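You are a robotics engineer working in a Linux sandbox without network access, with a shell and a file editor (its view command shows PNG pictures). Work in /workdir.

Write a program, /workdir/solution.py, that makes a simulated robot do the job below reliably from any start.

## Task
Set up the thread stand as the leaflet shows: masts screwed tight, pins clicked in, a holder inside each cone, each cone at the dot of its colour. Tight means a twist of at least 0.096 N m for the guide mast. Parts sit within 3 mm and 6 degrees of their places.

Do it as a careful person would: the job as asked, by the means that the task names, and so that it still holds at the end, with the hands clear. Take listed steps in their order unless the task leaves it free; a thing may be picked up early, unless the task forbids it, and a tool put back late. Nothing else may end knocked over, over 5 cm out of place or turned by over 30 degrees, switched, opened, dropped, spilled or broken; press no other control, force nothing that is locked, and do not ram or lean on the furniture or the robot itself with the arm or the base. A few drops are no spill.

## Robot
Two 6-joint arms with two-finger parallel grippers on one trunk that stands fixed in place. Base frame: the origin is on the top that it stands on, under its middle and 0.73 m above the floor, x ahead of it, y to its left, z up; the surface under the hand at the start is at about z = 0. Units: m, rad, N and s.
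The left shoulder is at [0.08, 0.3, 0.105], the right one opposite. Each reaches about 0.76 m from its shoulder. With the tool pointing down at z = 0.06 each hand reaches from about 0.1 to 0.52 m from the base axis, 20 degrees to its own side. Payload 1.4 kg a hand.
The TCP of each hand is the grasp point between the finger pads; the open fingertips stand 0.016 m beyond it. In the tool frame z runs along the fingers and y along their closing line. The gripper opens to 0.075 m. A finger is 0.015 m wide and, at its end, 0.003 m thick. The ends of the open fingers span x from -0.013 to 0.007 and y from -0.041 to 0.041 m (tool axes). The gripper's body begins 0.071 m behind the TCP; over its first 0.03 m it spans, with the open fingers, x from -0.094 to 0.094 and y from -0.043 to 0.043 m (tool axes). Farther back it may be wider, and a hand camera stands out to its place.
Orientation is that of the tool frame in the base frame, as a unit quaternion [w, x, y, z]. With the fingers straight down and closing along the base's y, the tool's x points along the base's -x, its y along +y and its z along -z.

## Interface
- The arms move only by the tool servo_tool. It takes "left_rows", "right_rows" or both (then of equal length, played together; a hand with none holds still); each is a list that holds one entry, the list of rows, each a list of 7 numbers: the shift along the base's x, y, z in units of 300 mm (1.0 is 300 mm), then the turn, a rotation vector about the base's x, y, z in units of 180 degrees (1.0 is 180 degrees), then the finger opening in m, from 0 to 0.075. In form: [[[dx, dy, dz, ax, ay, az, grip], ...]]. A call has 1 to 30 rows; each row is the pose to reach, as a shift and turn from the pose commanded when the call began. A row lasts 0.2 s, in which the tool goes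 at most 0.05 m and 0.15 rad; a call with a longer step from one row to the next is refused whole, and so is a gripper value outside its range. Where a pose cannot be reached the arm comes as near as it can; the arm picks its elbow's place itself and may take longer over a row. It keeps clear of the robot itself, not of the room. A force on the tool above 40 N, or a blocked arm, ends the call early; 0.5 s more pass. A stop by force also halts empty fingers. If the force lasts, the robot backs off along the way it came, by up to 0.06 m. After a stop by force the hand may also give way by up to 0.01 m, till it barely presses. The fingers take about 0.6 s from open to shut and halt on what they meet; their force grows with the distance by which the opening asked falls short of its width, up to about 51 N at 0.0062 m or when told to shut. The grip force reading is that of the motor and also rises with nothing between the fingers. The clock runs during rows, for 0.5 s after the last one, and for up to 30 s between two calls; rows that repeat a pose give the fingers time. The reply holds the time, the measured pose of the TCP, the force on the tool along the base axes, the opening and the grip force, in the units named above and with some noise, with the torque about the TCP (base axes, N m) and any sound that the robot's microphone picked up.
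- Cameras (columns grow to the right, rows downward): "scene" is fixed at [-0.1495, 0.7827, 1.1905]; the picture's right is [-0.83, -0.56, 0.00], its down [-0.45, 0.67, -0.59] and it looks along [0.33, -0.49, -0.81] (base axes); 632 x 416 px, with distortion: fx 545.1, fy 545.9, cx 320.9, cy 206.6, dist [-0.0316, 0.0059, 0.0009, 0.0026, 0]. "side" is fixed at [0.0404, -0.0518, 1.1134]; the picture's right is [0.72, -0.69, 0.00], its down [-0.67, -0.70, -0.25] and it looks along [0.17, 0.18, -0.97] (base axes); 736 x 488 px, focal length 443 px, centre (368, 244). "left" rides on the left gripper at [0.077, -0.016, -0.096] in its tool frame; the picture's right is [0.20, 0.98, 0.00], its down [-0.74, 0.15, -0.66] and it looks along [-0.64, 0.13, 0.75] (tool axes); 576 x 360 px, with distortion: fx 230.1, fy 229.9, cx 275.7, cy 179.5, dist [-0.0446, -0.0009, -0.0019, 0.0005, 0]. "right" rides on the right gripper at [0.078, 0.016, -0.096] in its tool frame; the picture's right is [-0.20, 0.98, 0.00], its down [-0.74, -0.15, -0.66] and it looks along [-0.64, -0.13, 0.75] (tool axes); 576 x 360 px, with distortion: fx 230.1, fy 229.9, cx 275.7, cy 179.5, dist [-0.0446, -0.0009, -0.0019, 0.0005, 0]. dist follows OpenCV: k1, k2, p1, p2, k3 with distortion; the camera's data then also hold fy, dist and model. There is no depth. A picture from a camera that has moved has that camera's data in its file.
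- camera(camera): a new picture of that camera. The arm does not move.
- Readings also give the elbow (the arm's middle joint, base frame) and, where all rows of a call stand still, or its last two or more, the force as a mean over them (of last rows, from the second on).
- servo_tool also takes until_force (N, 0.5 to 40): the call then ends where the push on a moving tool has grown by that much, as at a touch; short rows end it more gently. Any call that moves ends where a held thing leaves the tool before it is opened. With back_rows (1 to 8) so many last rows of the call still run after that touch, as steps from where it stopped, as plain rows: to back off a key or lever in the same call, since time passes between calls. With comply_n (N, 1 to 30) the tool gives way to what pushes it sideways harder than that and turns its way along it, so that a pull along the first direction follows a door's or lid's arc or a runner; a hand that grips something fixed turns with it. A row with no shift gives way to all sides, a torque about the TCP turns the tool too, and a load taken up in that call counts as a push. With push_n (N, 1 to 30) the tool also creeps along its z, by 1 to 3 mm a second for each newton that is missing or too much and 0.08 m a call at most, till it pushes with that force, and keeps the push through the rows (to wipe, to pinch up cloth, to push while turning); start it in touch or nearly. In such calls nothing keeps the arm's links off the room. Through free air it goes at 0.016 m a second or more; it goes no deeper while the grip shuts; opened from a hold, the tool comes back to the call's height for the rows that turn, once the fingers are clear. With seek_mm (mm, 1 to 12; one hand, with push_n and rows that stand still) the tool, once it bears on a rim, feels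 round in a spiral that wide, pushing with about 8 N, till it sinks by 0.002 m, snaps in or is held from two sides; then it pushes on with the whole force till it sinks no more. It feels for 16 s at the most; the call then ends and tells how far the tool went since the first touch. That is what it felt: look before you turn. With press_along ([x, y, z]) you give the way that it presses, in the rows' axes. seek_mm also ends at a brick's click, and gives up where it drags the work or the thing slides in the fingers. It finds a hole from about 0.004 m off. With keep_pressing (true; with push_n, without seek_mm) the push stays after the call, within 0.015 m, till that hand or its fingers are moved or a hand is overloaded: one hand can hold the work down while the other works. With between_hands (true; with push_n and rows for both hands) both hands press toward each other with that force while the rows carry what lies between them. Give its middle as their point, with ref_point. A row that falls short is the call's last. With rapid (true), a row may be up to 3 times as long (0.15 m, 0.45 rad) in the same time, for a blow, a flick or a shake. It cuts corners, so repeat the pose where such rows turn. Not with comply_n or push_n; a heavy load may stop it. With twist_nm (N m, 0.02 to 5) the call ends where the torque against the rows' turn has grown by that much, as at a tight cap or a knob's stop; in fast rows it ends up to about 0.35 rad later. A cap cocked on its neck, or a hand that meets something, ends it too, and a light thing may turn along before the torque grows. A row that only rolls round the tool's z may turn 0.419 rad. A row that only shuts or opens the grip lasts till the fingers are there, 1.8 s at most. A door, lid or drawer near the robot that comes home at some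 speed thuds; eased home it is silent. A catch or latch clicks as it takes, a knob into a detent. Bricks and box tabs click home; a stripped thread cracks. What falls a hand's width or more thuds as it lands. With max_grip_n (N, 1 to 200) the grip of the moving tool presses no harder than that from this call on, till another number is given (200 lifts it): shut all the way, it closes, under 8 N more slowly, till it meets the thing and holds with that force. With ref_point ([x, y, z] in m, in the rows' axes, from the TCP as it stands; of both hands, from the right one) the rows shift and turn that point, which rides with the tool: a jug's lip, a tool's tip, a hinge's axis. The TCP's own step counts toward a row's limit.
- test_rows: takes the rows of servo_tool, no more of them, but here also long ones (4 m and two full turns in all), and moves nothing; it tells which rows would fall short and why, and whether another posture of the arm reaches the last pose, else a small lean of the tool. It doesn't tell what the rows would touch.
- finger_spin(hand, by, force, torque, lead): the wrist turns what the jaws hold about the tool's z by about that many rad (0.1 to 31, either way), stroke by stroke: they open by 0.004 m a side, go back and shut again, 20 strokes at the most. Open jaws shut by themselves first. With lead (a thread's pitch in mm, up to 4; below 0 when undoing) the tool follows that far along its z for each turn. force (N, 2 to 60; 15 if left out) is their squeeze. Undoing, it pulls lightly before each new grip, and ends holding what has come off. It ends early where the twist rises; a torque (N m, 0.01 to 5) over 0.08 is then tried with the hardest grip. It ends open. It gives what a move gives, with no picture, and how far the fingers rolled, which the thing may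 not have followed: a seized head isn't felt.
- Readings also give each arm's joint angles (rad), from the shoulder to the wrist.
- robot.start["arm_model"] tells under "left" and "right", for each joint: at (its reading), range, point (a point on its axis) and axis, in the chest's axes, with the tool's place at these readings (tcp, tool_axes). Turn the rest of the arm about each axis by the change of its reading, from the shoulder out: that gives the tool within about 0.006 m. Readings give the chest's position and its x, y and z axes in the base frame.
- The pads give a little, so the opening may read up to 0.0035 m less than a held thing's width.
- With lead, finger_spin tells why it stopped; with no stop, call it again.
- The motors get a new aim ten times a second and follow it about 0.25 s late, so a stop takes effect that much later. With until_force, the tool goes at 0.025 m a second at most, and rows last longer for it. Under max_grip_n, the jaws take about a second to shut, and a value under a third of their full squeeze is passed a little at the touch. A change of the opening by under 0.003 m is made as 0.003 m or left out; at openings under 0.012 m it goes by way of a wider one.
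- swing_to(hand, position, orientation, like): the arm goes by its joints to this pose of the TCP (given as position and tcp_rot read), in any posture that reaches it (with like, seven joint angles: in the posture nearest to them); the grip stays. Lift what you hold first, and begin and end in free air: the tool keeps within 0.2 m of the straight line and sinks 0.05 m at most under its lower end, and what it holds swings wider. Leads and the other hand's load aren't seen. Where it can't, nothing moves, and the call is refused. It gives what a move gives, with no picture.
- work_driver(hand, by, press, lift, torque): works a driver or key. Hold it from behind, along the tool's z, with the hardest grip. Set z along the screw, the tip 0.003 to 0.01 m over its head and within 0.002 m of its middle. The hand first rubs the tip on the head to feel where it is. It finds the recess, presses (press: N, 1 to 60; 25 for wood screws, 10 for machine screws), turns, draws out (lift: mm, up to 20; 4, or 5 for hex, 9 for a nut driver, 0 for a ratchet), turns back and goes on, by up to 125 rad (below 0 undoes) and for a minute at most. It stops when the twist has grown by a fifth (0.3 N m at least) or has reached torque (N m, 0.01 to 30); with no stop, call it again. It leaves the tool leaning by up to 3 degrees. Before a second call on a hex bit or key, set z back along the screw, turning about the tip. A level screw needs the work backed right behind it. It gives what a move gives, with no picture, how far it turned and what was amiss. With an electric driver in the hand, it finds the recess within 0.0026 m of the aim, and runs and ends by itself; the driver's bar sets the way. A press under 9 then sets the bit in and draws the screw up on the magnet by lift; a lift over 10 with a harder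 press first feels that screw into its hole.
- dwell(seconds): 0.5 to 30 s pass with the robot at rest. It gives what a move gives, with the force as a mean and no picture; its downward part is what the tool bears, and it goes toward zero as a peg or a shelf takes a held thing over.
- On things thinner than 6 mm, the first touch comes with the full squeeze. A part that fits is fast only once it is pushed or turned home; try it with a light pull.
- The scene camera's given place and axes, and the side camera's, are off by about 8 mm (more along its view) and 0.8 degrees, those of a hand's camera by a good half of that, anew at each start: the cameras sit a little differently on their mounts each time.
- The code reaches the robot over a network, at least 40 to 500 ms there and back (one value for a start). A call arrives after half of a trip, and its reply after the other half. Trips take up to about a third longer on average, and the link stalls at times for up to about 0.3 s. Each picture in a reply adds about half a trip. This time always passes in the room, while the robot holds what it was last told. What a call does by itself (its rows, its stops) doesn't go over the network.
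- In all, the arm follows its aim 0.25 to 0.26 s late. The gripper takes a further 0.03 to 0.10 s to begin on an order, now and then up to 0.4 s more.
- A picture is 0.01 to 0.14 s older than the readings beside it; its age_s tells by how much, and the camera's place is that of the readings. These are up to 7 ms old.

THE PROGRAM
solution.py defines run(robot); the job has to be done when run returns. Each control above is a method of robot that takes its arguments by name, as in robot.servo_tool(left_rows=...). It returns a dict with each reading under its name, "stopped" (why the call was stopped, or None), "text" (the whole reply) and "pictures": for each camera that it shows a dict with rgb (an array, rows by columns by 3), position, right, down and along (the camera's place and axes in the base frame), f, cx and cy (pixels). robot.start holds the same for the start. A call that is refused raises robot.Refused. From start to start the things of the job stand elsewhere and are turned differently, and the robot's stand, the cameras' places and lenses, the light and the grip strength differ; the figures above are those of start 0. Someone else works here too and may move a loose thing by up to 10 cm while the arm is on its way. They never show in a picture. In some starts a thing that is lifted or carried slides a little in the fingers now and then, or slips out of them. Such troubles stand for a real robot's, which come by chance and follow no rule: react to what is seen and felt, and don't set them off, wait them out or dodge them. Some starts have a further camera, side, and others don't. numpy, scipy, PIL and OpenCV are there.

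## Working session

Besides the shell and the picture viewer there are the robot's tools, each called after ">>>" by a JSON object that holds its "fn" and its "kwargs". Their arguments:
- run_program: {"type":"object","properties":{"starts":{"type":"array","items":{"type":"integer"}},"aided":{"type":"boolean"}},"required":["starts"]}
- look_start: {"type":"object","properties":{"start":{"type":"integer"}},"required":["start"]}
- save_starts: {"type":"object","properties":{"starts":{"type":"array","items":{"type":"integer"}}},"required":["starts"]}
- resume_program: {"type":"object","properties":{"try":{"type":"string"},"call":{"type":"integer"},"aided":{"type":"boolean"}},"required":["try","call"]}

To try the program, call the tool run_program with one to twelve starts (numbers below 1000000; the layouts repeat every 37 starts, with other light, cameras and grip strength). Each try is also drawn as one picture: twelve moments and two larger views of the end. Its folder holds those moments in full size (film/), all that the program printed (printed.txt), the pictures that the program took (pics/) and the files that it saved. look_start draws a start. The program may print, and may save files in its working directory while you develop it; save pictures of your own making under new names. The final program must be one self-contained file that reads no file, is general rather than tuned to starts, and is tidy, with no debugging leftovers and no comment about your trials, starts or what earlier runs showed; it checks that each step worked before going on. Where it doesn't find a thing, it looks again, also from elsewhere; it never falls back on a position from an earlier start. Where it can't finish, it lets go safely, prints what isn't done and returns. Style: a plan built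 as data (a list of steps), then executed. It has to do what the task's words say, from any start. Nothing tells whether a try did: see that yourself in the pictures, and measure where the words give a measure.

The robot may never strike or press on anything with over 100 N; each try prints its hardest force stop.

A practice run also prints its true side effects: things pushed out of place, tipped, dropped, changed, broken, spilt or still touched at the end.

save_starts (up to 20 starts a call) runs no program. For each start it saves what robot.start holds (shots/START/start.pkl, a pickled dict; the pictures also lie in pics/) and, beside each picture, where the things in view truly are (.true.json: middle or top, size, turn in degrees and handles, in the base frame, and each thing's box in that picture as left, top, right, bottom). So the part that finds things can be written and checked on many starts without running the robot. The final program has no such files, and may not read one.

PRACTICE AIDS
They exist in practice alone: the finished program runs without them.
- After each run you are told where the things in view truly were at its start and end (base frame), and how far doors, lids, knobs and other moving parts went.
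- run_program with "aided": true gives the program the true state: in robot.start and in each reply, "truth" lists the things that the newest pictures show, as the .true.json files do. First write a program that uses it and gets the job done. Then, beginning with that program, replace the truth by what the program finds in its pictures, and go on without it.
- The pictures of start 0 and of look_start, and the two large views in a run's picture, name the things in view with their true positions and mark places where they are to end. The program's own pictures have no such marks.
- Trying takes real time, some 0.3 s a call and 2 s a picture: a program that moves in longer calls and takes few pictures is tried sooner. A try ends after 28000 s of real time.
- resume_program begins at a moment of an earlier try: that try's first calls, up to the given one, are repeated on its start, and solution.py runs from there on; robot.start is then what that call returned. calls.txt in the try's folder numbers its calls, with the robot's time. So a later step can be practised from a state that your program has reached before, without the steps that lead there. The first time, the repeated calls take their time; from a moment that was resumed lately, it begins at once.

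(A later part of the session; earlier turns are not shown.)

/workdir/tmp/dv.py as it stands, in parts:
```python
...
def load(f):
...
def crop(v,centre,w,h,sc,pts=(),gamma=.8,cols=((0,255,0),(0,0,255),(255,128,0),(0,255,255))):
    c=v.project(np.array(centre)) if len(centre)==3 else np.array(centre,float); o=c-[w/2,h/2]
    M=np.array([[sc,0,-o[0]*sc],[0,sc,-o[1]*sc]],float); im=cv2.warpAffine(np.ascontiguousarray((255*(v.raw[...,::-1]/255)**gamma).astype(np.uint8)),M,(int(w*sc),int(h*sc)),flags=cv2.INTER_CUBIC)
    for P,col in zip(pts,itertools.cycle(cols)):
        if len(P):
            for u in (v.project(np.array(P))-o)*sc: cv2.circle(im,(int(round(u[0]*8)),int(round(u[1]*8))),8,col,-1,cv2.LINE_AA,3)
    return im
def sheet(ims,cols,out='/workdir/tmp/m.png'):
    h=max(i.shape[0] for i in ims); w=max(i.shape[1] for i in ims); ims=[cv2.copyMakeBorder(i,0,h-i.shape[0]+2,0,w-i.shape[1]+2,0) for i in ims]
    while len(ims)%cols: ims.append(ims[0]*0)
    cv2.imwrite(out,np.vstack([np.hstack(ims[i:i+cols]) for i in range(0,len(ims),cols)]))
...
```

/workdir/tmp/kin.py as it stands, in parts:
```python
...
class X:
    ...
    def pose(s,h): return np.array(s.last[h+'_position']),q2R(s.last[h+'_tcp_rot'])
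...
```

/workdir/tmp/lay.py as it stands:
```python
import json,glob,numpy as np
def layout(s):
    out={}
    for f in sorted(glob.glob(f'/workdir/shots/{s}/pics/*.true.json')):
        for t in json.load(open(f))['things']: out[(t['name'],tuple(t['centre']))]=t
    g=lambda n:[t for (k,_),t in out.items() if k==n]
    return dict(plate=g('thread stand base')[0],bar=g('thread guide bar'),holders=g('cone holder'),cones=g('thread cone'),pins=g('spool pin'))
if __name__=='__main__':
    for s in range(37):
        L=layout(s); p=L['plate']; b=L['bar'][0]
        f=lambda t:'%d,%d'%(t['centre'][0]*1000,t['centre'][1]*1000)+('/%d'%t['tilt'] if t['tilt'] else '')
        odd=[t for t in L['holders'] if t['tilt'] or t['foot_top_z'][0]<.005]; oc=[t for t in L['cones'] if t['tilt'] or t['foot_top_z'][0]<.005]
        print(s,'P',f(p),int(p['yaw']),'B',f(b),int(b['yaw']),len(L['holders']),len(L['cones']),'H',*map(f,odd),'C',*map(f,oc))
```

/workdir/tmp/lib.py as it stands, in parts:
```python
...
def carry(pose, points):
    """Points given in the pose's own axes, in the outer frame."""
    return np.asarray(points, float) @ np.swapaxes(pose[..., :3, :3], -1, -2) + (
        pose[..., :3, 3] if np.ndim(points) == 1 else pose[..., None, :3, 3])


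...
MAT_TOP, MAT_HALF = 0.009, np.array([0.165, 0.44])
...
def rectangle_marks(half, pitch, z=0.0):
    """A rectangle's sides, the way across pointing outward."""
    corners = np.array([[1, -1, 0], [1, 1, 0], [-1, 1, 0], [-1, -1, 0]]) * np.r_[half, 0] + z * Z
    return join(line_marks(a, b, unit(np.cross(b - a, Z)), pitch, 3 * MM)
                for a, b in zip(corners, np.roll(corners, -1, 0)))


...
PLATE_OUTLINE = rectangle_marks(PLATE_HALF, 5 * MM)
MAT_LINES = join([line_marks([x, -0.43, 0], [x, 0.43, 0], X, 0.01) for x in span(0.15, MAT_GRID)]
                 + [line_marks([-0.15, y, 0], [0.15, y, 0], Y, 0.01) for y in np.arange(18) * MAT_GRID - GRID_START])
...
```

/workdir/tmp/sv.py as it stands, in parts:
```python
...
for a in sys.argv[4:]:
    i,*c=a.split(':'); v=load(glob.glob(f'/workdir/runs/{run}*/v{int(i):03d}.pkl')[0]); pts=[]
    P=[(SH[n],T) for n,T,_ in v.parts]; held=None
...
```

```bash
cd /workdir; cat src/d_model.py
```

```text
# ---------------------------------------------------------------- the plate, the mat and the hand
# The plate's frame lies in the middle of its top, x toward the studs. The mat's lies in its middle.

MAT_TOP, MAT_HALF = 0.009, np.array([0.165, 0.44])
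MAT_GRID, GRID_START = 0.05, 0.4253
PLATE_TOP, PLATE_HALF = 0.027, np.array([0.06, 0.18])
STATIONS = np.arange(-2, 3) * 0.068
DOTS = np.array([[-0.04885, y, 0.0002] for y in STATIONS])
HOLES = np.array([[-0.0119, y, -0.00015] for y in STATIONS])
DOT_RADIUS, HOLE_RADIUS = 0.00665, 0.00407
STUDS = np.array([[0.042, y, 0] for y in (-0.15, 0.15)])
OPEN = 0.075

# A finger in the tool's frame, y counted from its pad: level z, front x, back x, thickness.
FINGER = np.array([[16, 5, -7, 3], [0, 5, -25, 7], [-20, 5, -42, 13], [-40, 5, -68, 25], [-50, 5, -95, 32],
                   [-66, 5, -95, 32]]) * MM
# The outline of a fingertip as the hand's camera sees it, from the pad's back to the outer side.
FINGERTIP = np.array([[-15.2, 0.1, 4], [-5.2, 0.1, 14.7], [4.4, 0.3, 15.1], [5.6, 2.5, 15.2], [5.7, 5.2, 0]]) * MM


@dataclass
class Marks:
    """Points on the lines of a body, with the lines' direction and the way across them."""
    points: np.ndarray
    along: np.ndarray
    across: np.ndarray

    def __add__(self, other):
        return Marks(np.r_[self.points, other.points], np.r_[self.along, other.along],
                     np.r_[self.across, other.across])

    def where(self, keep):
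        return Marks(self.points[keep], self.along[keep], self.across[keep])

    def at(self, pose):
        return Marks(carry(pose, self.points), self.along @ pose[:3, :3].T, self.across @ pose[:3, :3].T)


def join(marks):
    first, *rest = marks
    return sum(rest, first)


def line_marks(start, end, across, pitch, trim=0.0):
    start, end = np.asarray(start, float), np.asarray(end, float)
    along, size = unit(end - start), length(end - start)
    count = max(1, int((size - 2 * trim) / pitch))
    places = trim + (np.arange(count) + 0.5) * (size - 2 * trim) / count
    return Marks(start + places[:, None] * along, np.tile(along, (count, 1)), np.tile(across, (count, 1)))


def ring_marks(middles, radius, count=16):
    """Circles, the way across pointing inward."""
    ring = circle(count)
    return join(Marks(middle + radius * ring, np.cross(Z, ring), -ring) for middle in middles)


def rectangle_marks(half, pitch, z=0.0):
    """A rectangle's sides, the way across pointing outward."""
    corners = np.array([[1, -1, 0], [1, 1, 0], [-1, 1, 0], [-1, -1, 0]]) * np.r_[half, 0] + z * Z
    return join(line_marks(a, b, unit(np.cross(b - a, Z)), pitch, 3 * MM)
                for a, b in zip(corners, np.roll(corners, -1, 0)))


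def box_corners(low, high):
    return lattice(*zip(low, high))


PLATE_PRINT = ring_marks(DOTS, DOT_RADIUS)
PLATE_BORES = ring_marks(HOLES, HOLE_RADIUS)
PLATE_OUTLINE = rectangle_marks(PLATE_HALF, 5 * MM)
MAT_LINES = join([line_marks([x, -0.43, 0], [x, 0.43, 0], X, 0.01) for x in span(0.15, MAT_GRID)]
                 + [line_marks([-0.15, y, 0], [0.15, y, 0], Y, 0.01) for y in np.arange(18) * MAT_GRID - GRID_START])


def fingertip_marks(opening):
    marks = []
    for side in (1, -1):
        outline = (FINGERTIP + Y * opening / 2) * [1, side, 1]
        inward = np.array([Y * side, Y * side, -Z, -Y * side])
        marks += [line_marks(a, b, way, 1.5 * MM, 0.8 * MM) for a, b, way in zip(outline, outline[1:], inward)]
    return join(marks)


def hand_hulls(opening):
    """Convex pieces that make up what the hand's own camera sees of the hand."""
    pieces = [box_corners([-0.095, -0.062, -0.088], [0.014, 0.062, -0.054])]
    for side, pair in itertools.product((1, -1), zip(FINGER, FINGER[1:])):
        pieces.append(np.concatenate([box_corners([back, opening / 2, z], [front, opening / 2 + thick, z])
                                      for z, front, back, thick in pair]) * [1, side, 1])
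    return pieces


def level_pose(x, y, yaw, z):
    return moved(turn(2, yaw), np.stack(np.broadcast_arrays(x, y, z), -1))


def within(pose, half, points, margin=0.0):
    """Whether points lie over the rectangle with this pose and half size."""
    return (abs(carry(inverse(pose), points)[..., :2]) < half + margin).all(-1)


# ---------------------------------------------------------------- where the hands truly are

@dataclass
class Stance:
    """An arm as read: joint angles, the way each joint last moved, the load and the opening."""
    q: np.ndarray
    heading: np.ndarray
    load: float = 0.0
    opening: float = OPEN


# What makes an arm's readings wrong: usual value and spread, joint by joint.
ARM_ERRORS = {
    "offset": (0, 0.025),
    "sag": (np.array([0, 1, 0.7, 10, 14, 14]) * 1e-3, np.array([0.1, 0.6, 1, 5, 8, 8]) * 1e-3),
    "slack": (np.array([-2.5, -1, -0.4, -0.8, -1.6, -1.8]) * 1e-3, 0.8e-3),
    "local": (0, np.array([0.9, 0.6, 0.6, 1, 1.2, 1.5]) * 1e-3),
    "mount": (0, np.array([0.005] * 3 + [0.008] * 3)),
}
LOCAL_RANGE = 0.3


def point_lever(offset):
    """How a twist about a point moves what lies at offset from it."""
    return np.block([[np.eye(3), np.cross(offset, np.eye(3))], [np.zeros((3, 3)), np.eye(3)]])


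class Locator:
    """One Kalman filter for the poses of plate and robot and for the errors of both arms.

    The mat stays where it is first seen: all else is reckoned from it.
    """

    def __init__(self, mounts):
        self.mounts = mounts
        blocks = {"plate": (np.zeros(3), 0.1), "stand": (np.zeros(6), np.array([0.03, 0.03, 0.003, 0.015, 0.015, 0.06]))}
        blocks.update({(hand, name): (np.zeros(6) + usual, spread)
                       for hand in HANDS for name, (usual, spread) in ARM_ERRORS.items()})
        ends = np.cumsum([len(usual) for usual, _ in blocks.values()])
        self.at = {key: slice(end - len(blocks[key][0]), end) for key, end in zip(blocks, ends)}
        self.state = np.concatenate([usual for usual, _ in blocks.values()])
        self.cover = np.diag(np.concatenate([0 * usual + spread for usual, spread in blocks.values()]) ** 2)
        self.mat = None
        self.last_seen = {hand: np.zeros(6) for hand in HANDS}

    def __getitem__(self, key):
        return self.state[self.at[key]]

    @property
    def plate(self):
        return level_pose(*self["plate"], PLATE_TOP)

    @property
    def stand(self):
        """The robot's base frame, which is not quite level."""
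        return nudge(np.eye(4), self["stand"])

    def floor(self, points):
        """The level of what lies under points."""
        return np.where(within(self.plate, PLATE_HALF, points), PLATE_TOP,
                        np.where(within(self.mat, MAT_HALF, points), MAT_TOP, 0.0))

    def restart_plate(self, place):
        """Forget what was known of the plate's pose and begin again from place."""
        at = self.at["plate"]
        self.state[at] = place
        self.cover[at], self.cover[:, at] = 0, 0
        self.loosen_plate(0.1, 0.3)

    def remember(self):
        return self.state.copy(), self.cover.copy(), self.mat

    def recall(self, memory):
        self.state, self.cover, self.mat = memory[0].copy(), memory[1].copy(), memory[2]

    def loosen_plate(self, shift, angle):
        self.cover[self.at["plate"], self.at["plate"]] += np.diag([shift, shift, angle]) ** 2

    def nearness(self, hand, q):
        return np.exp(-length(q - self.last_seen[hand]) / LOCAL_RANGE)[..., None]

    def causes(self, hand, stance):
        """The factor that goes with each kind of joint error."""
        return {"offset": np.ones(6), "sag": weight_torques(hand, stance.q, stance.load), "slack": stance.heading,
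                "local": self.nearness(hand, stance.q) * np.ones(6)}

    def joint_error(self, hand, stance):
        return sum(factor * self[hand, name] for name, factor in self.causes(hand, stance).items())

    def true_joints(self, hand, stance):
        return stance.q + self.joint_error(hand, stance)

    def mount(self, hand):
        return nudge(self.mounts[hand], self[hand, "mount"])

    def camera(self, hand, stance):
        return self.stand @ forward(hand, self.true_joints(hand, stance)) @ self.mount(hand)

    def arrive(self, hand, q):
        """Let the error that belongs to one posture fade on the way to another."""
        at, keep = self.at[hand, "local"], 0.95 * self.nearness(hand, q)
        self.state[at] *= keep
        self.cover[at] *= keep
        self.cover[:, at] *= keep
        self.cover[at, at] += np.diag((1 - keep ** 2) * ARM_ERRORS["local"][1] ** 2)
        self.last_seen[hand] = q

    def levers(self, hand, stance):
        """How the state moves the camera against each body: a twist about the camera per element."""
        frames = self.stand @ links(hand, self.true_joints(hand, stance))
        eye = (frames[6] @ self.mount(hand))[:3, 3]
        hand_lever = np.zeros((6, len(self.state)))
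        hand_lever[:, self.at[hand, "mount"]] = np.kron(np.eye(2), frames[6, :3, :3])
        mat_lever = hand_lever.copy()
        for name, factor in self.causes(hand, stance).items():
            mat_lever[:, self.at[hand, name]] = joint_twists(frames, eye) * factor
        mat_lever[:, self.at["stand"]] = point_lever(eye - self["stand"][:3])
        plate_lever = mat_lever.copy()
        plate_lever[:, self.at["plate"]] = -point_lever(eye - self.plate[:3, 3])[:, [0, 1, 5]]
        return {"hand": hand_lever, "mat": mat_lever, "plate": plate_lever}

    def doubt(self, hand, stance):
        """By what angle the sight of the hand's camera may be off."""
        lever = self.levers(hand, stance)["plate"] * np.c_[[4, 4, 4, 1, 1, 1]]
        return np.sqrt(np.trace(lever @ self.cover @ lever.T) / 3)

    def centre_mat(self, views):
        """Shift the mat by whole squares to where the pictures show it."""
        squares = lattice(span(0.4, MAT_GRID / 2), span(0.7, MAT_GRID / 2), [0])
        points, votes = carry(self.mat, squares), 0
        for view in views:
            colours = sample(cv2.blur(view.rgb, (3, 3)), view.project(points)) + 1e-3
            plain = view.sees(points) & (length(points - view.eye) < 0.5) & ~self.behind_plate(view, points)
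            votes = votes + plain * (mat_coloured(colours) - 0.6)
        shifts = lattice(span(0.2, MAT_GRID), span(0.2, MAT_GRID), [0])
        scores = [votes[within(frame(shift), MAT_HALF, squares)].sum() for shift in shifts]
        self.mat = self.mat @ frame(shifts[np.argmax(scores)])

    def behind_plate(self, view, points):
        sight = view.eye + (points - view.eye) * (PLATE_TOP - view.eye[2]) / (MAT_TOP - view.eye[2])
        return within(self.plate, PLATE_HALF, sight, 4 * MM) | within(self.plate, PLATE_HALF, points, 4 * MM)

    def fit(self, view, hand, stance, measure, reaches):
        """Correct the state by what measure(reach) finds in the picture.

        It yields a body, points of it, their normals in the picture, the offsets in pixels
        at which they are found, and the spread of those.
        """
        before = self.state.copy()
        for reach in reaches:
            view.pose = self.camera(hand, stance)
            levers = self.levers(hand, stance)
            slopes, misses, spreads = [np.zeros((0, len(before)))], [[]], [[]]
            for body, points, normals, offsets, spread in measure(reach):
                pull = view.gradient(points, normals)
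                slopes.append(-np.c_[pull, np.cross(points - view.eye, pull)] @ levers[body])
                misses.append(offsets)
                spreads.append(np.full(len(points), spread))
            slope, miss, spread = np.concatenate(slopes), np.concatenate(misses), np.concatenate(spreads)
            total = miss + slope @ (self.state - before)
            for scale in (0.5, 0.25, 0.15):
                weight = 1 / (1 + (miss / (scale * reach)) ** 2) ** 2 / spread ** 2
                cover = np.linalg.solve(np.eye(len(before)) + self.cover @ (slope.T * weight) @ slope, self.cover)
                self.state = before + cover @ (slope.T @ (weight * total))
                miss = total - slope @ (self.state - before)
        self.cover = (cover + cover.T) / 2
        view.pose = self.camera(hand, stance)

    def plate_edges(self, view, reach):
        outline = PLATE_OUTLINE.at(self.plate)
        marks = (PLATE_PRINT + PLATE_BORES).at(self.plate) + outline.where(
            dot(view.eye - outline.points, outline.across) < 0)
        pixels, normals = view.across(marks.points, marks.along, marks.across)
        offsets, steps = find_edges(view.whiteness, pixels, normals, reach)
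        bright = sample(view.whiteness, pixels + (offsets[:, None] - 2) * normals)
        seen = view.sees(marks.points) & (length(marks.points - view.eye) < 0.5)
        good = seen & (steps > 0.12 * bright) & (bright > 0.45)
        view.plate_seen, view.plate_met = seen.sum(), (good & (abs(offsets) < 1)).sum()
        return "plate", marks.points[good], normals[good], offsets[good], 1.0

    def mat_lines(self, view, reach):
        marks = MAT_LINES.at(self.mat)
        marks = marks.where(view.sees(marks.points) & ~self.behind_plate(view, marks.points)
                            & (length(marks.points - view.eye) < 0.42))
        pixels, normals = view.across(marks.points, marks.along, marks.across)
        offsets, heights = find_ridges(view.light, pixels, normals, reach)
        tint = profiles(view.rgb, pixels, normals, 4, smear=3) + 1e-3
        good = (heights > 0.04) & (heights < 0.45) & mat_coloured(tint).all(1)
        view.mat_seen, view.mat_met = mat_coloured(tint).all(1).sum(), (good & (abs(offsets) < 1)).sum()
        return "mat", marks.points[good], normals[good], offsets[good], 1.5

    def fingertips(self, view, hand, stance, reach):
        marks = fingertip_marks(stance.opening).at(view.pose @ inverse(self.mount(hand)))
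        pixels, normals = view.across(marks.points, marks.along, marks.across)
        offsets, steps = find_edges(view.whiteness, pixels, normals, reach)
        behind = view.on_level(pixels - 4 * normals, PLATE_TOP)
        bright = sample(view.whiteness, pixels + (offsets[:, None] - 2.5) * normals)
        good = within(self.plate, PLATE_HALF, behind, -4 * MM) & (steps > 0.15 * bright)
        return "hand", marks.points[good], normals[good], offsets[good], 1.5


def mat_coloured(rgb):
    red, green, blue = np.moveaxis(np.log(rgb), -1, 0)
    return (red - green > 0.06) & (red - green < 0.45) & (abs(green - blue - 0.02) < 0.2) & (green < -0.35)


def spots_on_white(view):
    """Round dark or coloured spots on a bright ground: their pixels and colours against that ground."""
    rgb, whiteness = view.rgb, view.whiteness
    ground = cv2.morphologyEx(whiteness, cv2.MORPH_CLOSE, cv2.getStructuringElement(cv2.MORPH_ELLIPSE, (41, 41)))
    dark = (whiteness < 0.68 * ground) & (ground > 0.5)
    count, labels, stats, middles = cv2.connectedComponentsWithStats(dark.astype(np.uint8))
    pixels, tints = [], []
    for label in range(1, count):
        left, top, width, height, area = stats[label]
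        if not 4 <= area <= 1500 or not sample(view.depth, middles[label]):
            continue
        rows, columns = np.nonzero(labels[top:top + height, left:left + width] == label)
        small, large = np.linalg.eigvalsh(np.cov(columns, rows) + np.eye(2) / 12)
        if area < 0.9 * 4 * np.pi * np.sqrt(small * large) or large > 9 * small:
            continue
        around = middles[label] + circle(16)[:, :2] * (np.array([width, height]) * 0.6 + 3)
        pixels.append(middles[label])
        tints.append(np.log(sample(rgb, middles[label]) / np.median(sample(rgb, around) + 1e-3, 0)))
    return np.reshape(pixels, (-1, 2)), np.reshape(tints, (-1, 3))


def match_plate(view, hues):
    """Find the plate's dots and holes anywhere in a picture.

    Gives the plate's place, the points that were found, their pixels and the hues of the
    dots, or None. While hues is None all five dots have to show.
    """
    pixels, tints = spots_on_white(view)
    colours = chroma(tints)
    spots = view.on_level(pixels, PLATE_TOP)[:, :2] @ [1, 1j]
    points = np.r_[DOTS, HOLES]
    model = points[:, :2] @ [1, 1j]
    alike = (abs(colours) > 0.3)[None] | (np.arange(10) >= 5)[:, None]
    if hues is not None:
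        alike[:5] &= abs(np.angle(colours[None] / hues[:, None])) < 0.45
    best, most = None, 0
    for (i, a), (j, b) in itertools.combinations(np.argwhere(alike[:5]), 2):
        scale = (spots[b] - spots[a]) / (model[j] - model[i]) if i != j else 0
        if not 0.85 < abs(scale) < 1.18:
            continue
        gaps = np.where(alike, abs((spots[a] + scale * (model - model[i]))[:, None] - spots), 1)
        found = gaps.min(1) < 0.013
        score = np.sum(1 - gaps.min(1)[found] / 0.03)
        if score > most and (found[:5].all() and found[5:].sum() > 1 if hues is None else found.sum() > 2):
            middle, which = spots[a] - scale * model[i], gaps.argmin(1)
            place = [middle.real, middle.imag, np.angle(scale)]
            best, most = (place, points[found], pixels[which[found]], colours[which[:5]]), score
    return best


def match_grid(view, plate):
    """The place of the mat that fits the lines in a picture best, up to whole squares."""
    ridge = cv2.GaussianBlur(view.light, (0, 0), 0.8) - cv2.GaussianBlur(view.light, (0, 0), 2.5)
    on_mat = mat_coloured(cv2.blur(view.rgb, (3, 3))) & (view.depth > 1)
    rows, columns = np.nonzero(cv2.erode(on_mat.astype(np.uint8), np.ones((7, 7), np.uint8)))
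    points = view.on_level(np.c_[np.r_[columns, 0], np.r_[rows, 0]], MAT_TOP)[:-1]
    keep = (length(points - view.eye) < 0.35) & ~within(plate, PLATE_HALF, points, 0.02)
    weights = np.clip(ridge[rows, columns][keep], -0.05, 0.05)
    places = (points[keep, :2] - plate[:2, 3]) @ [1, 1j]

    def best_phase(values):
        bins = (values / MAT_GRID * 25 % 25).astype(int) % 25
        votes = np.bincount(bins, weights, 25) / np.sqrt(np.bincount(bins, minlength=25) + 20)
        return votes.max(), (votes.argmax() + 0.5) * MAT_GRID / 25

    fits = [(*best_phase(turned.real), *best_phase(turned.imag), yaw)
            for yaw in span(0.5, 0.006) for turned in [places * np.exp(-1j * yaw)]]
    _, x, _, y, yaw = max(fits, key=lambda fit: fit[0] + fit[2])
    return np.r_[plate[:2, 3] + carry(turn(2, yaw), [x, y + GRID_START % MAT_GRID, 0])[:2], yaw]


class Eyes:
    """Takes in the pictures of the hands' cameras and keeps the locator true."""

    def __init__(self, start):
        self.lenses = {hand: View(start["pictures"][hand]) for hand in HANDS}
        self.locator = Locator({hand: inverse(read_pose(start, hand)) @ self.lenses[hand].pose for hand in HANDS})
        self.dot_colours = None
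        self.whites = {}

    def hide_near(self, view, hand, hulls):
        """Leave out bodies that ride with the hand."""
        tool = view.pose @ inverse(self.locator.mount(hand))
        for hull in hulls:
            view.hide_hull(carry(tool, hull), 4 if hand in self.whites else 8)

    def lens(self, hand, opening):
        """A view from the origin that tells which way the hand's camera can see."""
        lens = self.lenses[hand]
        lens.pose, lens.depth[12:-12, 12:-12] = np.eye(4), 9
        self.hide_near(lens, hand, hand_hulls(opening))
        return lens

    def take_in(self, view, hand, stance, spheres, held=()):
        """Give the view its true pose, and tell whether that could be done.

        spheres: what may stand in the way. held: hulls of what the hand holds, in the tool's frame.
        """
        locator = self.locator
        locator.arrive(hand, stance.q)
        locator.loosen_plate(0.1 * MM, 0.0005)
        view.pose = locator.camera(hand, stance)
        view.plate_seen = view.plate_met = view.mat_seen = view.mat_met = 0
        self.hide_near(view, hand, hand_hulls(stance.opening))
        view.hide_behind(spheres)
        view.depth_to_held = view.depth.copy()
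        self.hide_near(view, hand, held)
        view.white = self.whites.get(hand, view.white)
        if locator.doubt(hand, stance) > 0.012:
            self.find_plate(view, hand, stance, anew=not self.whites)
        if locator.doubt(hand, stance) > 0.025 or not (hand in self.whites or view.plate_met):
            return False
        if hand not in self.whites:
            points = carry(locator.plate, lattice(span(0.05, 0.005), span(0.17, 0.005), [0]))
            colours = sample(view.raw, view.project(points[view.sees(points)]))
            view.white = self.whites[hand] = np.median(colours[colours.sum(1) >= np.median(colours.sum(1))], 0)

        def measure(reach, plate=True):
            if plate:
                yield locator.plate_edges(view, reach)
            if locator.mat is not None:
                yield locator.mat_lines(view, reach)
            if not held and stance.opening > 0.06:
                yield locator.fingertips(view, hand, stance, max(reach * 1.5, 3))

        before, reaches, gridless = locator.remember(), (7, 5, 3, 2.5), locator.mat is None
        if gridless:
            locator.mat = level_pose(*match_grid(view, locator.plate), MAT_TOP)
        locator.fit(view, hand, stance, measure, reaches)
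        if gridless and view.mat_met < max(40, 0.5 * view.mat_seen):
            locator.recall(before)
            locator.fit(view, hand, stance, measure, reaches)
        elif view.plate_seen > 40 and view.plate_met < 0.3 * view.plate_seen:
            locator.recall(before)
            locator.fit(view, hand, stance, lambda reach: measure(reach, plate=False), reaches)
            self.find_plate(view, hand, stance, anew=True)
        return True

    def find_plate(self, view, hand, stance, anew):
        """Look for the plate all over the picture and fit to it; anew: it may be anywhere."""
        locator = self.locator
        match = match_plate(view, self.dot_colours)
        if match is None:
            return
        place, points, pixels, colours = match
        before = locator.remember()
        if anew:
            locator.restart_plate(place)

        def spots(reach):
            for normal in np.eye(2):
                true = carry(locator.plate, points)
                yield "plate", true, np.tile(normal, (len(true), 1)), (pixels - view.project(true)) @ normal, 3.0

        locator.fit(view, hand, stance, spots, (200, 50, 20))
        locator.fit(view, hand, stance, lambda reach: [locator.plate_edges(view, reach)], (5, 3))
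        if view.plate_met < max(40, 0.4 * view.plate_seen):
            locator.recall(before)
            view.pose, view.plate_met = locator.camera(hand, stance), 0
        elif self.dot_colours is None:
            self.dot_colours = colours
```

```bash
cd /workdir/tmp; cat dv.py; cat > mv.py <<'E'
# show views with the mat lines: mv.py RUN cols scale idx...
from dv import *
run,cols,sc=sys.argv[1],int(sys.argv[2]),float(sys.argv[3]); ims=[]
for i in sys.argv[4:]:
    v=load(glob.glob(f'/workdir/runs/{run}*/v{int(i):03d}.pkl')[0])
    pts=[carry(v.mat,MAT_LINES.points[::2]),carry(v.plate,PLATE_OUTLINE.points[::2]),carry(v.mat,rectangle_marks(MAT_HALF,.01).points)]
    pts=[p[(p-v.eye)@v.pose[:3,2]>0.03] for p in pts]
    im=crop(v,(288,180),576,360,sc,pts); cv2.putText(im,i,(4,16),0,.55,(255,255,0),2); ims.append(im)
sheet(ims,cols)
E
python3 mv.py 035_start100 2 1.5 11 21 48 53
```

```text
import sys,pickle,glob,time; sys.path.insert(0,'/workdir/tmp')
from lib import *
np.set_printoptions(precision=1,suppress=True,linewidth=200)
def load(f):
    d=pickle.load(open(f,'rb')); R=d['pose'][:3,:3]
    v=View(dict(rgb=d['raw'],f=d['focal'][0],fy=d['focal'][1],cx=d['centre'][0],cy=d['centre'][1],dist=d['dist'],position=d['pose'][:3,3],right=R[:,0],down=R[:,1],along=R[:,2]))
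    if d['white'] is not None: v.white=d['white']
    for k in d:
        if k not in('raw','focal','centre','dist','pose'): setattr(v,k,d[k])
    if 'depth' in d: v.depth=d['depth'].astype(np.float32)
    else:
        for hull in hand_hulls(v.opening): v.hide_hull(carry(v.tool,hull),4)
    return v
def views(run): return [load(f) for f in sorted(glob.glob(f'/workdir/runs/{run}*/v*.pkl'))]
def crop(v,centre,w,h,sc,pts=(),gamma=.8,cols=((0,255,0),(0,0,255),(255,128,0),(0,255,255))):
    c=v.project(np.array(centre)) if len(centre)==3 else np.array(centre,float); o=c-[w/2,h/2]
    M=np.array([[sc,0,-o[0]*sc],[0,sc,-o[1]*sc]],float); im=cv2.warpAffine(np.ascontiguousarray((255*(v.raw[...,::-1]/255)**gamma).astype(np.uint8)),M,(int(w*sc),int(h*sc)),flags=cv2.INTER_CUBIC)
    for P,col in zip(pts,itertools.cycle(cols)):
        if len(P):
            for u in (v.project(np.array(P))-o)*sc: cv2.circle(im,(int(round(u[0]*8)),int(round(u[1]*8))),8,col,-1,cv2.LINE_AA,3)
    return im
def sheet(ims,cols,out='/workdir/tmp/m.png'):
    h=max(i.shape[0] for i in ims); w=max(i.shape[1] for i in ims); ims=[cv2.copyMakeBorder(i,0,h-i.shape[0]+2,0,w-i.shape[1]+2,0) for i in ims]
    while len(ims)%cols: ims.append(ims[0]*0)
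    cv2.imwrite(out,np.vstack([np.hstack(ims[i:i+cols]) for i in range(0,len(ims),cols)]))
def rings(T,rz,n=24): return carry(T,np.concatenate([circle(n)*r+Z*z for r,z in rz]))
import lay,re
def truth(run,V=None):
    """true things in the run's world frame: name, centre, tilt, yaw"""
    V=V or views(run); s=int(re.search(r'start(\d+)',glob.glob(f'/workdir/runs/{run}*')[0])[1]); L=lay.layout(s%37); v=V[-1]; b=L['bar'][0]; p=L['plate']
    M=level_pose(*b['centre'][:2],np.radians(b['yaw']+90),.009)@frame([-.06,0,0])
    k=carry(inverse(v.mat),v.plate[:3,3])-carry(inverse(M),np.array(p['centre'])); mat=v.mat@frame(np.r_[np.round(k[:2]/.05)*.05,0]); T=mat@inverse(M)
    out=[(n[:-1],carry(T,np.array(t['centre'])),t['tilt']) for n in('holders','cones') for t in L[n]]
    out+=[('mast',carry(mat,np.array([.125,y,.075])),0) for y in(-.07,.07)]+[('pin',carry(mat,np.array([.09,-.225-.045*k,.034])),0) for k in range(5)]+[('bar',carry(mat,np.array([.06,0,.012])),0)]
    return out,mat
```

View /workdir/tmp/m.png

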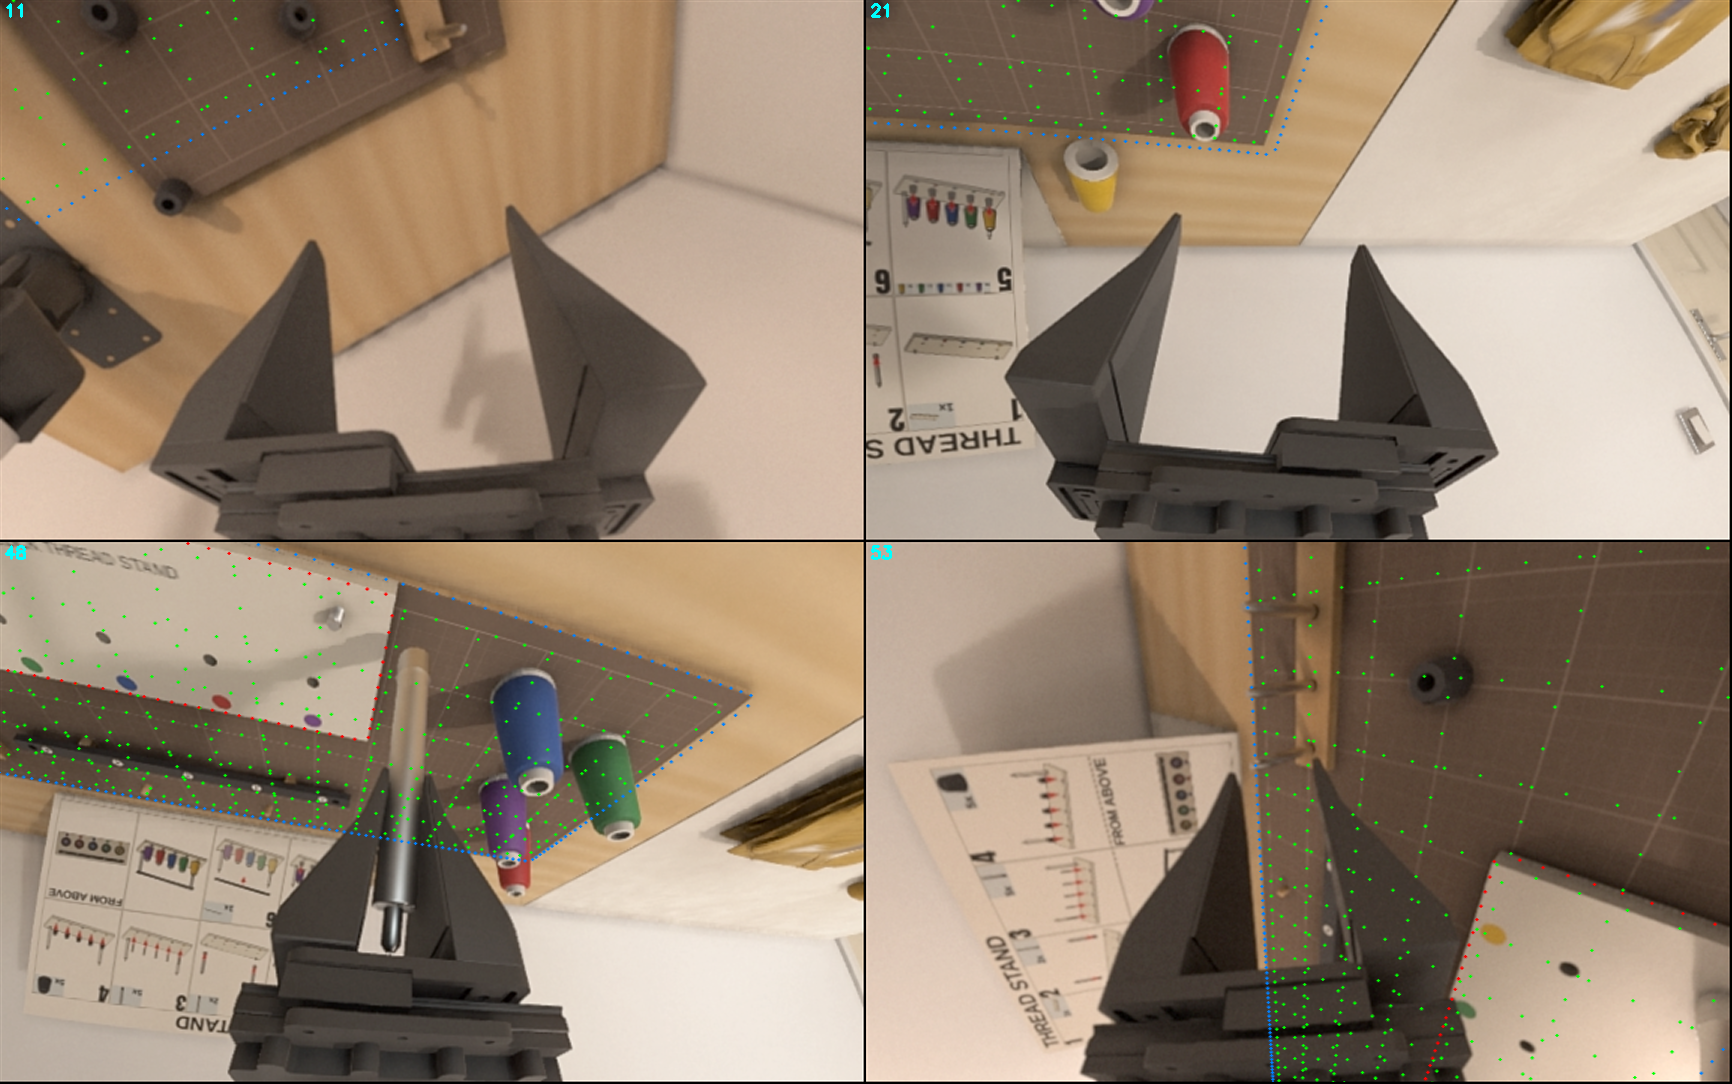

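```bash
cd /workdir/tmp; python3 mv.py 035_start100 2 1.5 2 4 7 8; cat ../src/i_look.py
```

```text
# ---------------------------------------------------------------- getting about and looking

FOLDED = np.array([0, -0.55, 1.95, 1.2, 0, 0])
TALLEST, TALLEST_LOOSE = 0.18, 0.11
KEPT_VIEWS = 30


class Scout:
    """Takes the arms from place to place, and their cameras to where they see what is wanted."""

    def __init__(self, robot):
        self.robot = robot
        self.eyes = Eyes(robot.start)
        self.locator = self.eyes.locator
        self.arms = {hand: Arm(robot, hand, self.eyes) for hand in HANDS}
        self.world = World(self.locator, self.arms)
        self.chance = np.random.default_rng(0)
        self.views = []
        self.lid = TALLEST

    def room(self, arm):
        held = arm.held
        return Room(arm, self.world.obstacles(arm.hand, (held,)), arm.stance.opening, held and held.shape, arm.in_hand, self.lid)

    def withdraw(self, arm):
        """Take the hand out from among the parts: by the way, or up to the level, that was noted for that."""
        arm.anchor()
        way, level, arm.way_out, arm.clear_level = arm.way_out, arm.clear_level, None, None
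        if way is not None:
            arm.glide(arm.tool @ way, 0.01)
        elif level is not None and level > arm.tool[2, 3] + 2 * MM:
            arm.glide(moved(arm.tool, Z * (level - arm.tool[2, 3])), 0.01)
        arm.check_hold()

    def travel(self, arm, joints, alone=True):
        """Take an arm to a posture; alone: the other arm gets out of the way first."""
        for other in self.arms.values():
            if alone and other is not arm:
                self.park(other)
        self.withdraw(arm)
        reply = arm.follow(eased(self.room(arm).route(arm.joints, joints)), rest=1, free=True)
        arm.check_hold()
        if reply["stopped"] or abs(arm.joints - joints).max() > 0.12:
            raise Trouble(f"the {arm.hand} arm did not get through")

    def park(self, arm):
        if abs(arm.joints - arm.rest).max() > 0.15:
            self.travel(arm, arm.rest, alone=False)

    def choose_rest(self, arm):
        """Fold the arm and turn it outward as far as there is room."""
        postures = FOLDED + np.outer(np.linspace(1.4, 0, 8) * HANDS[arm.hand], np.eye(6)[0])
        gaps = Room(arm, self.world.obstacles(arm.hand), OPEN).clearance(postures)
        arm.rest = postures[np.argmax(np.minimum(gaps, 0.03))]

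    def look(self, arm):
        view = View(self.robot.camera(camera=arm.hand)["pictures"][arm.hand])
        arm.note(view.pose @ inverse(self.locator.mounts[arm.hand]))
        held = [carry(arm.in_hand, hull) for hull in arm.held.shape.hulls()] if arm.held else []
        spheres = rod_beads(self.world.rods(arm.hand, (arm.held,)))
        if self.eyes.take_in(view, arm.hand, arm.stance, spheres, held):
            self.views = self.views[-KEPT_VIEWS:] + [view]
            if self.world.mat_known:
                self.world.note_leaflet(view)
        for part in self.world.parts:
            if part.seat:
                part.pose = self.locator.plate @ part.local
        return view

    def sight(self, arm, cameras, targets, distance):
        """How well each camera sees each target, a target being points that all have to show."""
        lens = self.eyes.lens(arm.hand, arm.stance.opening)
        points = targets.reshape(-1, 3)
        local = carry(inverse(cameras), points)
        away = length(local)
        steep = (cameras[:, None, 2, 3] - points[:, 2]) / away
        quality = lens.sees(local) * np.clip(2.5 - 1.5 * away / distance, 0, 1) * np.clip(4 * steep - 1.2, 0, 1)
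        return quality.reshape(len(cameras), *targets.shape[:2]).min(2)

    def vantage(self, arm, targets, weights, distance, earlier):
        """The posture that shows most of the targets, away from earlier views, and its worth."""
        count, chance, mount = 8000, self.chance, self.locator.mount(arm.hand)
        middles = targets.mean(1)[chance.choice(len(targets), count, p=weights / weights.sum())]
        away = middles - arm_root(arm.hand)
        yaw, lean, roll = chance.uniform([-1.6, -0.5, -2], [1.6, 1.1, 2], (count, 3)).T
        tools = turn(2, np.arctan2(away[:, 1], away[:, 0]) + yaw) @ turn(1, -lean) @ turn(2, roll) @ turn(1, np.pi)
        rays = unit(chance.uniform([-0.7, -0.55, 1], [0.7, 0.05, 1], (count, 3))) * chance.uniform(0.7, 1.15, (count, 1))
        tools = moved(tools, middles - carry(tools, carry(mount, rays * distance)[:, None])[:, 0])
        postures = arm.solve(tools)
        usable = np.flatnonzero(arm.room(postures) > 0.06)[:900]
        postures, cameras = postures[usable], tools[usable] @ mount
        worth = self.sight(arm, cameras, targets, distance) @ weights
        for view in earlier:
            worth *= 1 - 0.9 * np.exp(-(length(cameras[:, :3, 3] - view.eye) / (0.45 * distance)) ** 2)
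        worth /= 1 + 0.6 * length((postures - arm.joints) * JOINT_SWEEP)
        room = Room(arm, self.world.obstacles(arm.hand, parked=True), arm.stance.opening, lid=self.lid)
        order = np.argsort(-worth)
        for first in range(0, len(order), 48):
            batch = order[first:first + 48]
            for best in batch[(room.gaps(postures[batch]) > [0.02, 0]).all(1)][:1]:
                return postures[best], worth[best]
        return None, 0

    def tour(self, arms, targets, weights, distance, most, fading=0.3, earlier=()):
        """Yield views of the targets; what has been seen counts less for the next one."""
        weights, views = np.array(weights, float), list(earlier)
        for _ in range(most):
            offers = {arm: self.vantage(arm, targets, weights, distance, views) for arm in arms}
            arm = max(offers, key=lambda arm: offers[arm][1])
            if not offers[arm][1]:
                return
            try:
                self.travel(arm, offers[arm][0])
            except Trouble:
                continue
            views.append(self.look(arm))
            weights *= 1 - (1 - fading) * self.sight(arm, views[-1].pose[None], targets, distance)[0]
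            yield views[-1]

    def raise_hands(self):
        for arm in [arm for arm in self.arms.values() if arm.rest is not FOLDED]:
            arm.anchor()
            start = forward(arm.hand, arm.rest)[:3, 3]
            inward = unit((arm_root(arm.hand) - start) * [1, 1, 0])
            arm.glide(leaning_tool(arm.hand, start + 0.06 * inward + 0.08 * Z, 0.35), 0.02)
            arm.rest = FOLDED

    def get_bearings(self):
        """Find the plate and the mat with both hands, and learn how the arms err."""
        for arm in self.arms.values():
            places = lattice(np.arange(0.16, 0.37, 0.04), span(0.3, 0.04), [PLATE_TOP])
            rows = places[:, None] + DOTS[::2, 1:2] * Y * 1.15
            if self.eyes.whites:
                rows = carry(self.locator.plate, DOTS)[:, None]
            for _ in self.tour([arm], rows, np.ones(len(rows)), 0.45, 16):
                if arm.hand in self.eyes.whites:
                    break
            else:
                raise Trouble(f"the {arm.hand} hand's camera does not find the base plate")
            spots = carry(self.locator.plate, lattice(span(0.06, 0.06), span(0.18, 0.045), [0]))[:, None]
            list(self.tour([arm], spots, np.ones(len(spots)), 0.32, 4, fading=0.6))
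        if self.locator.mat is None:
            raise Trouble("the mat is not found")
```

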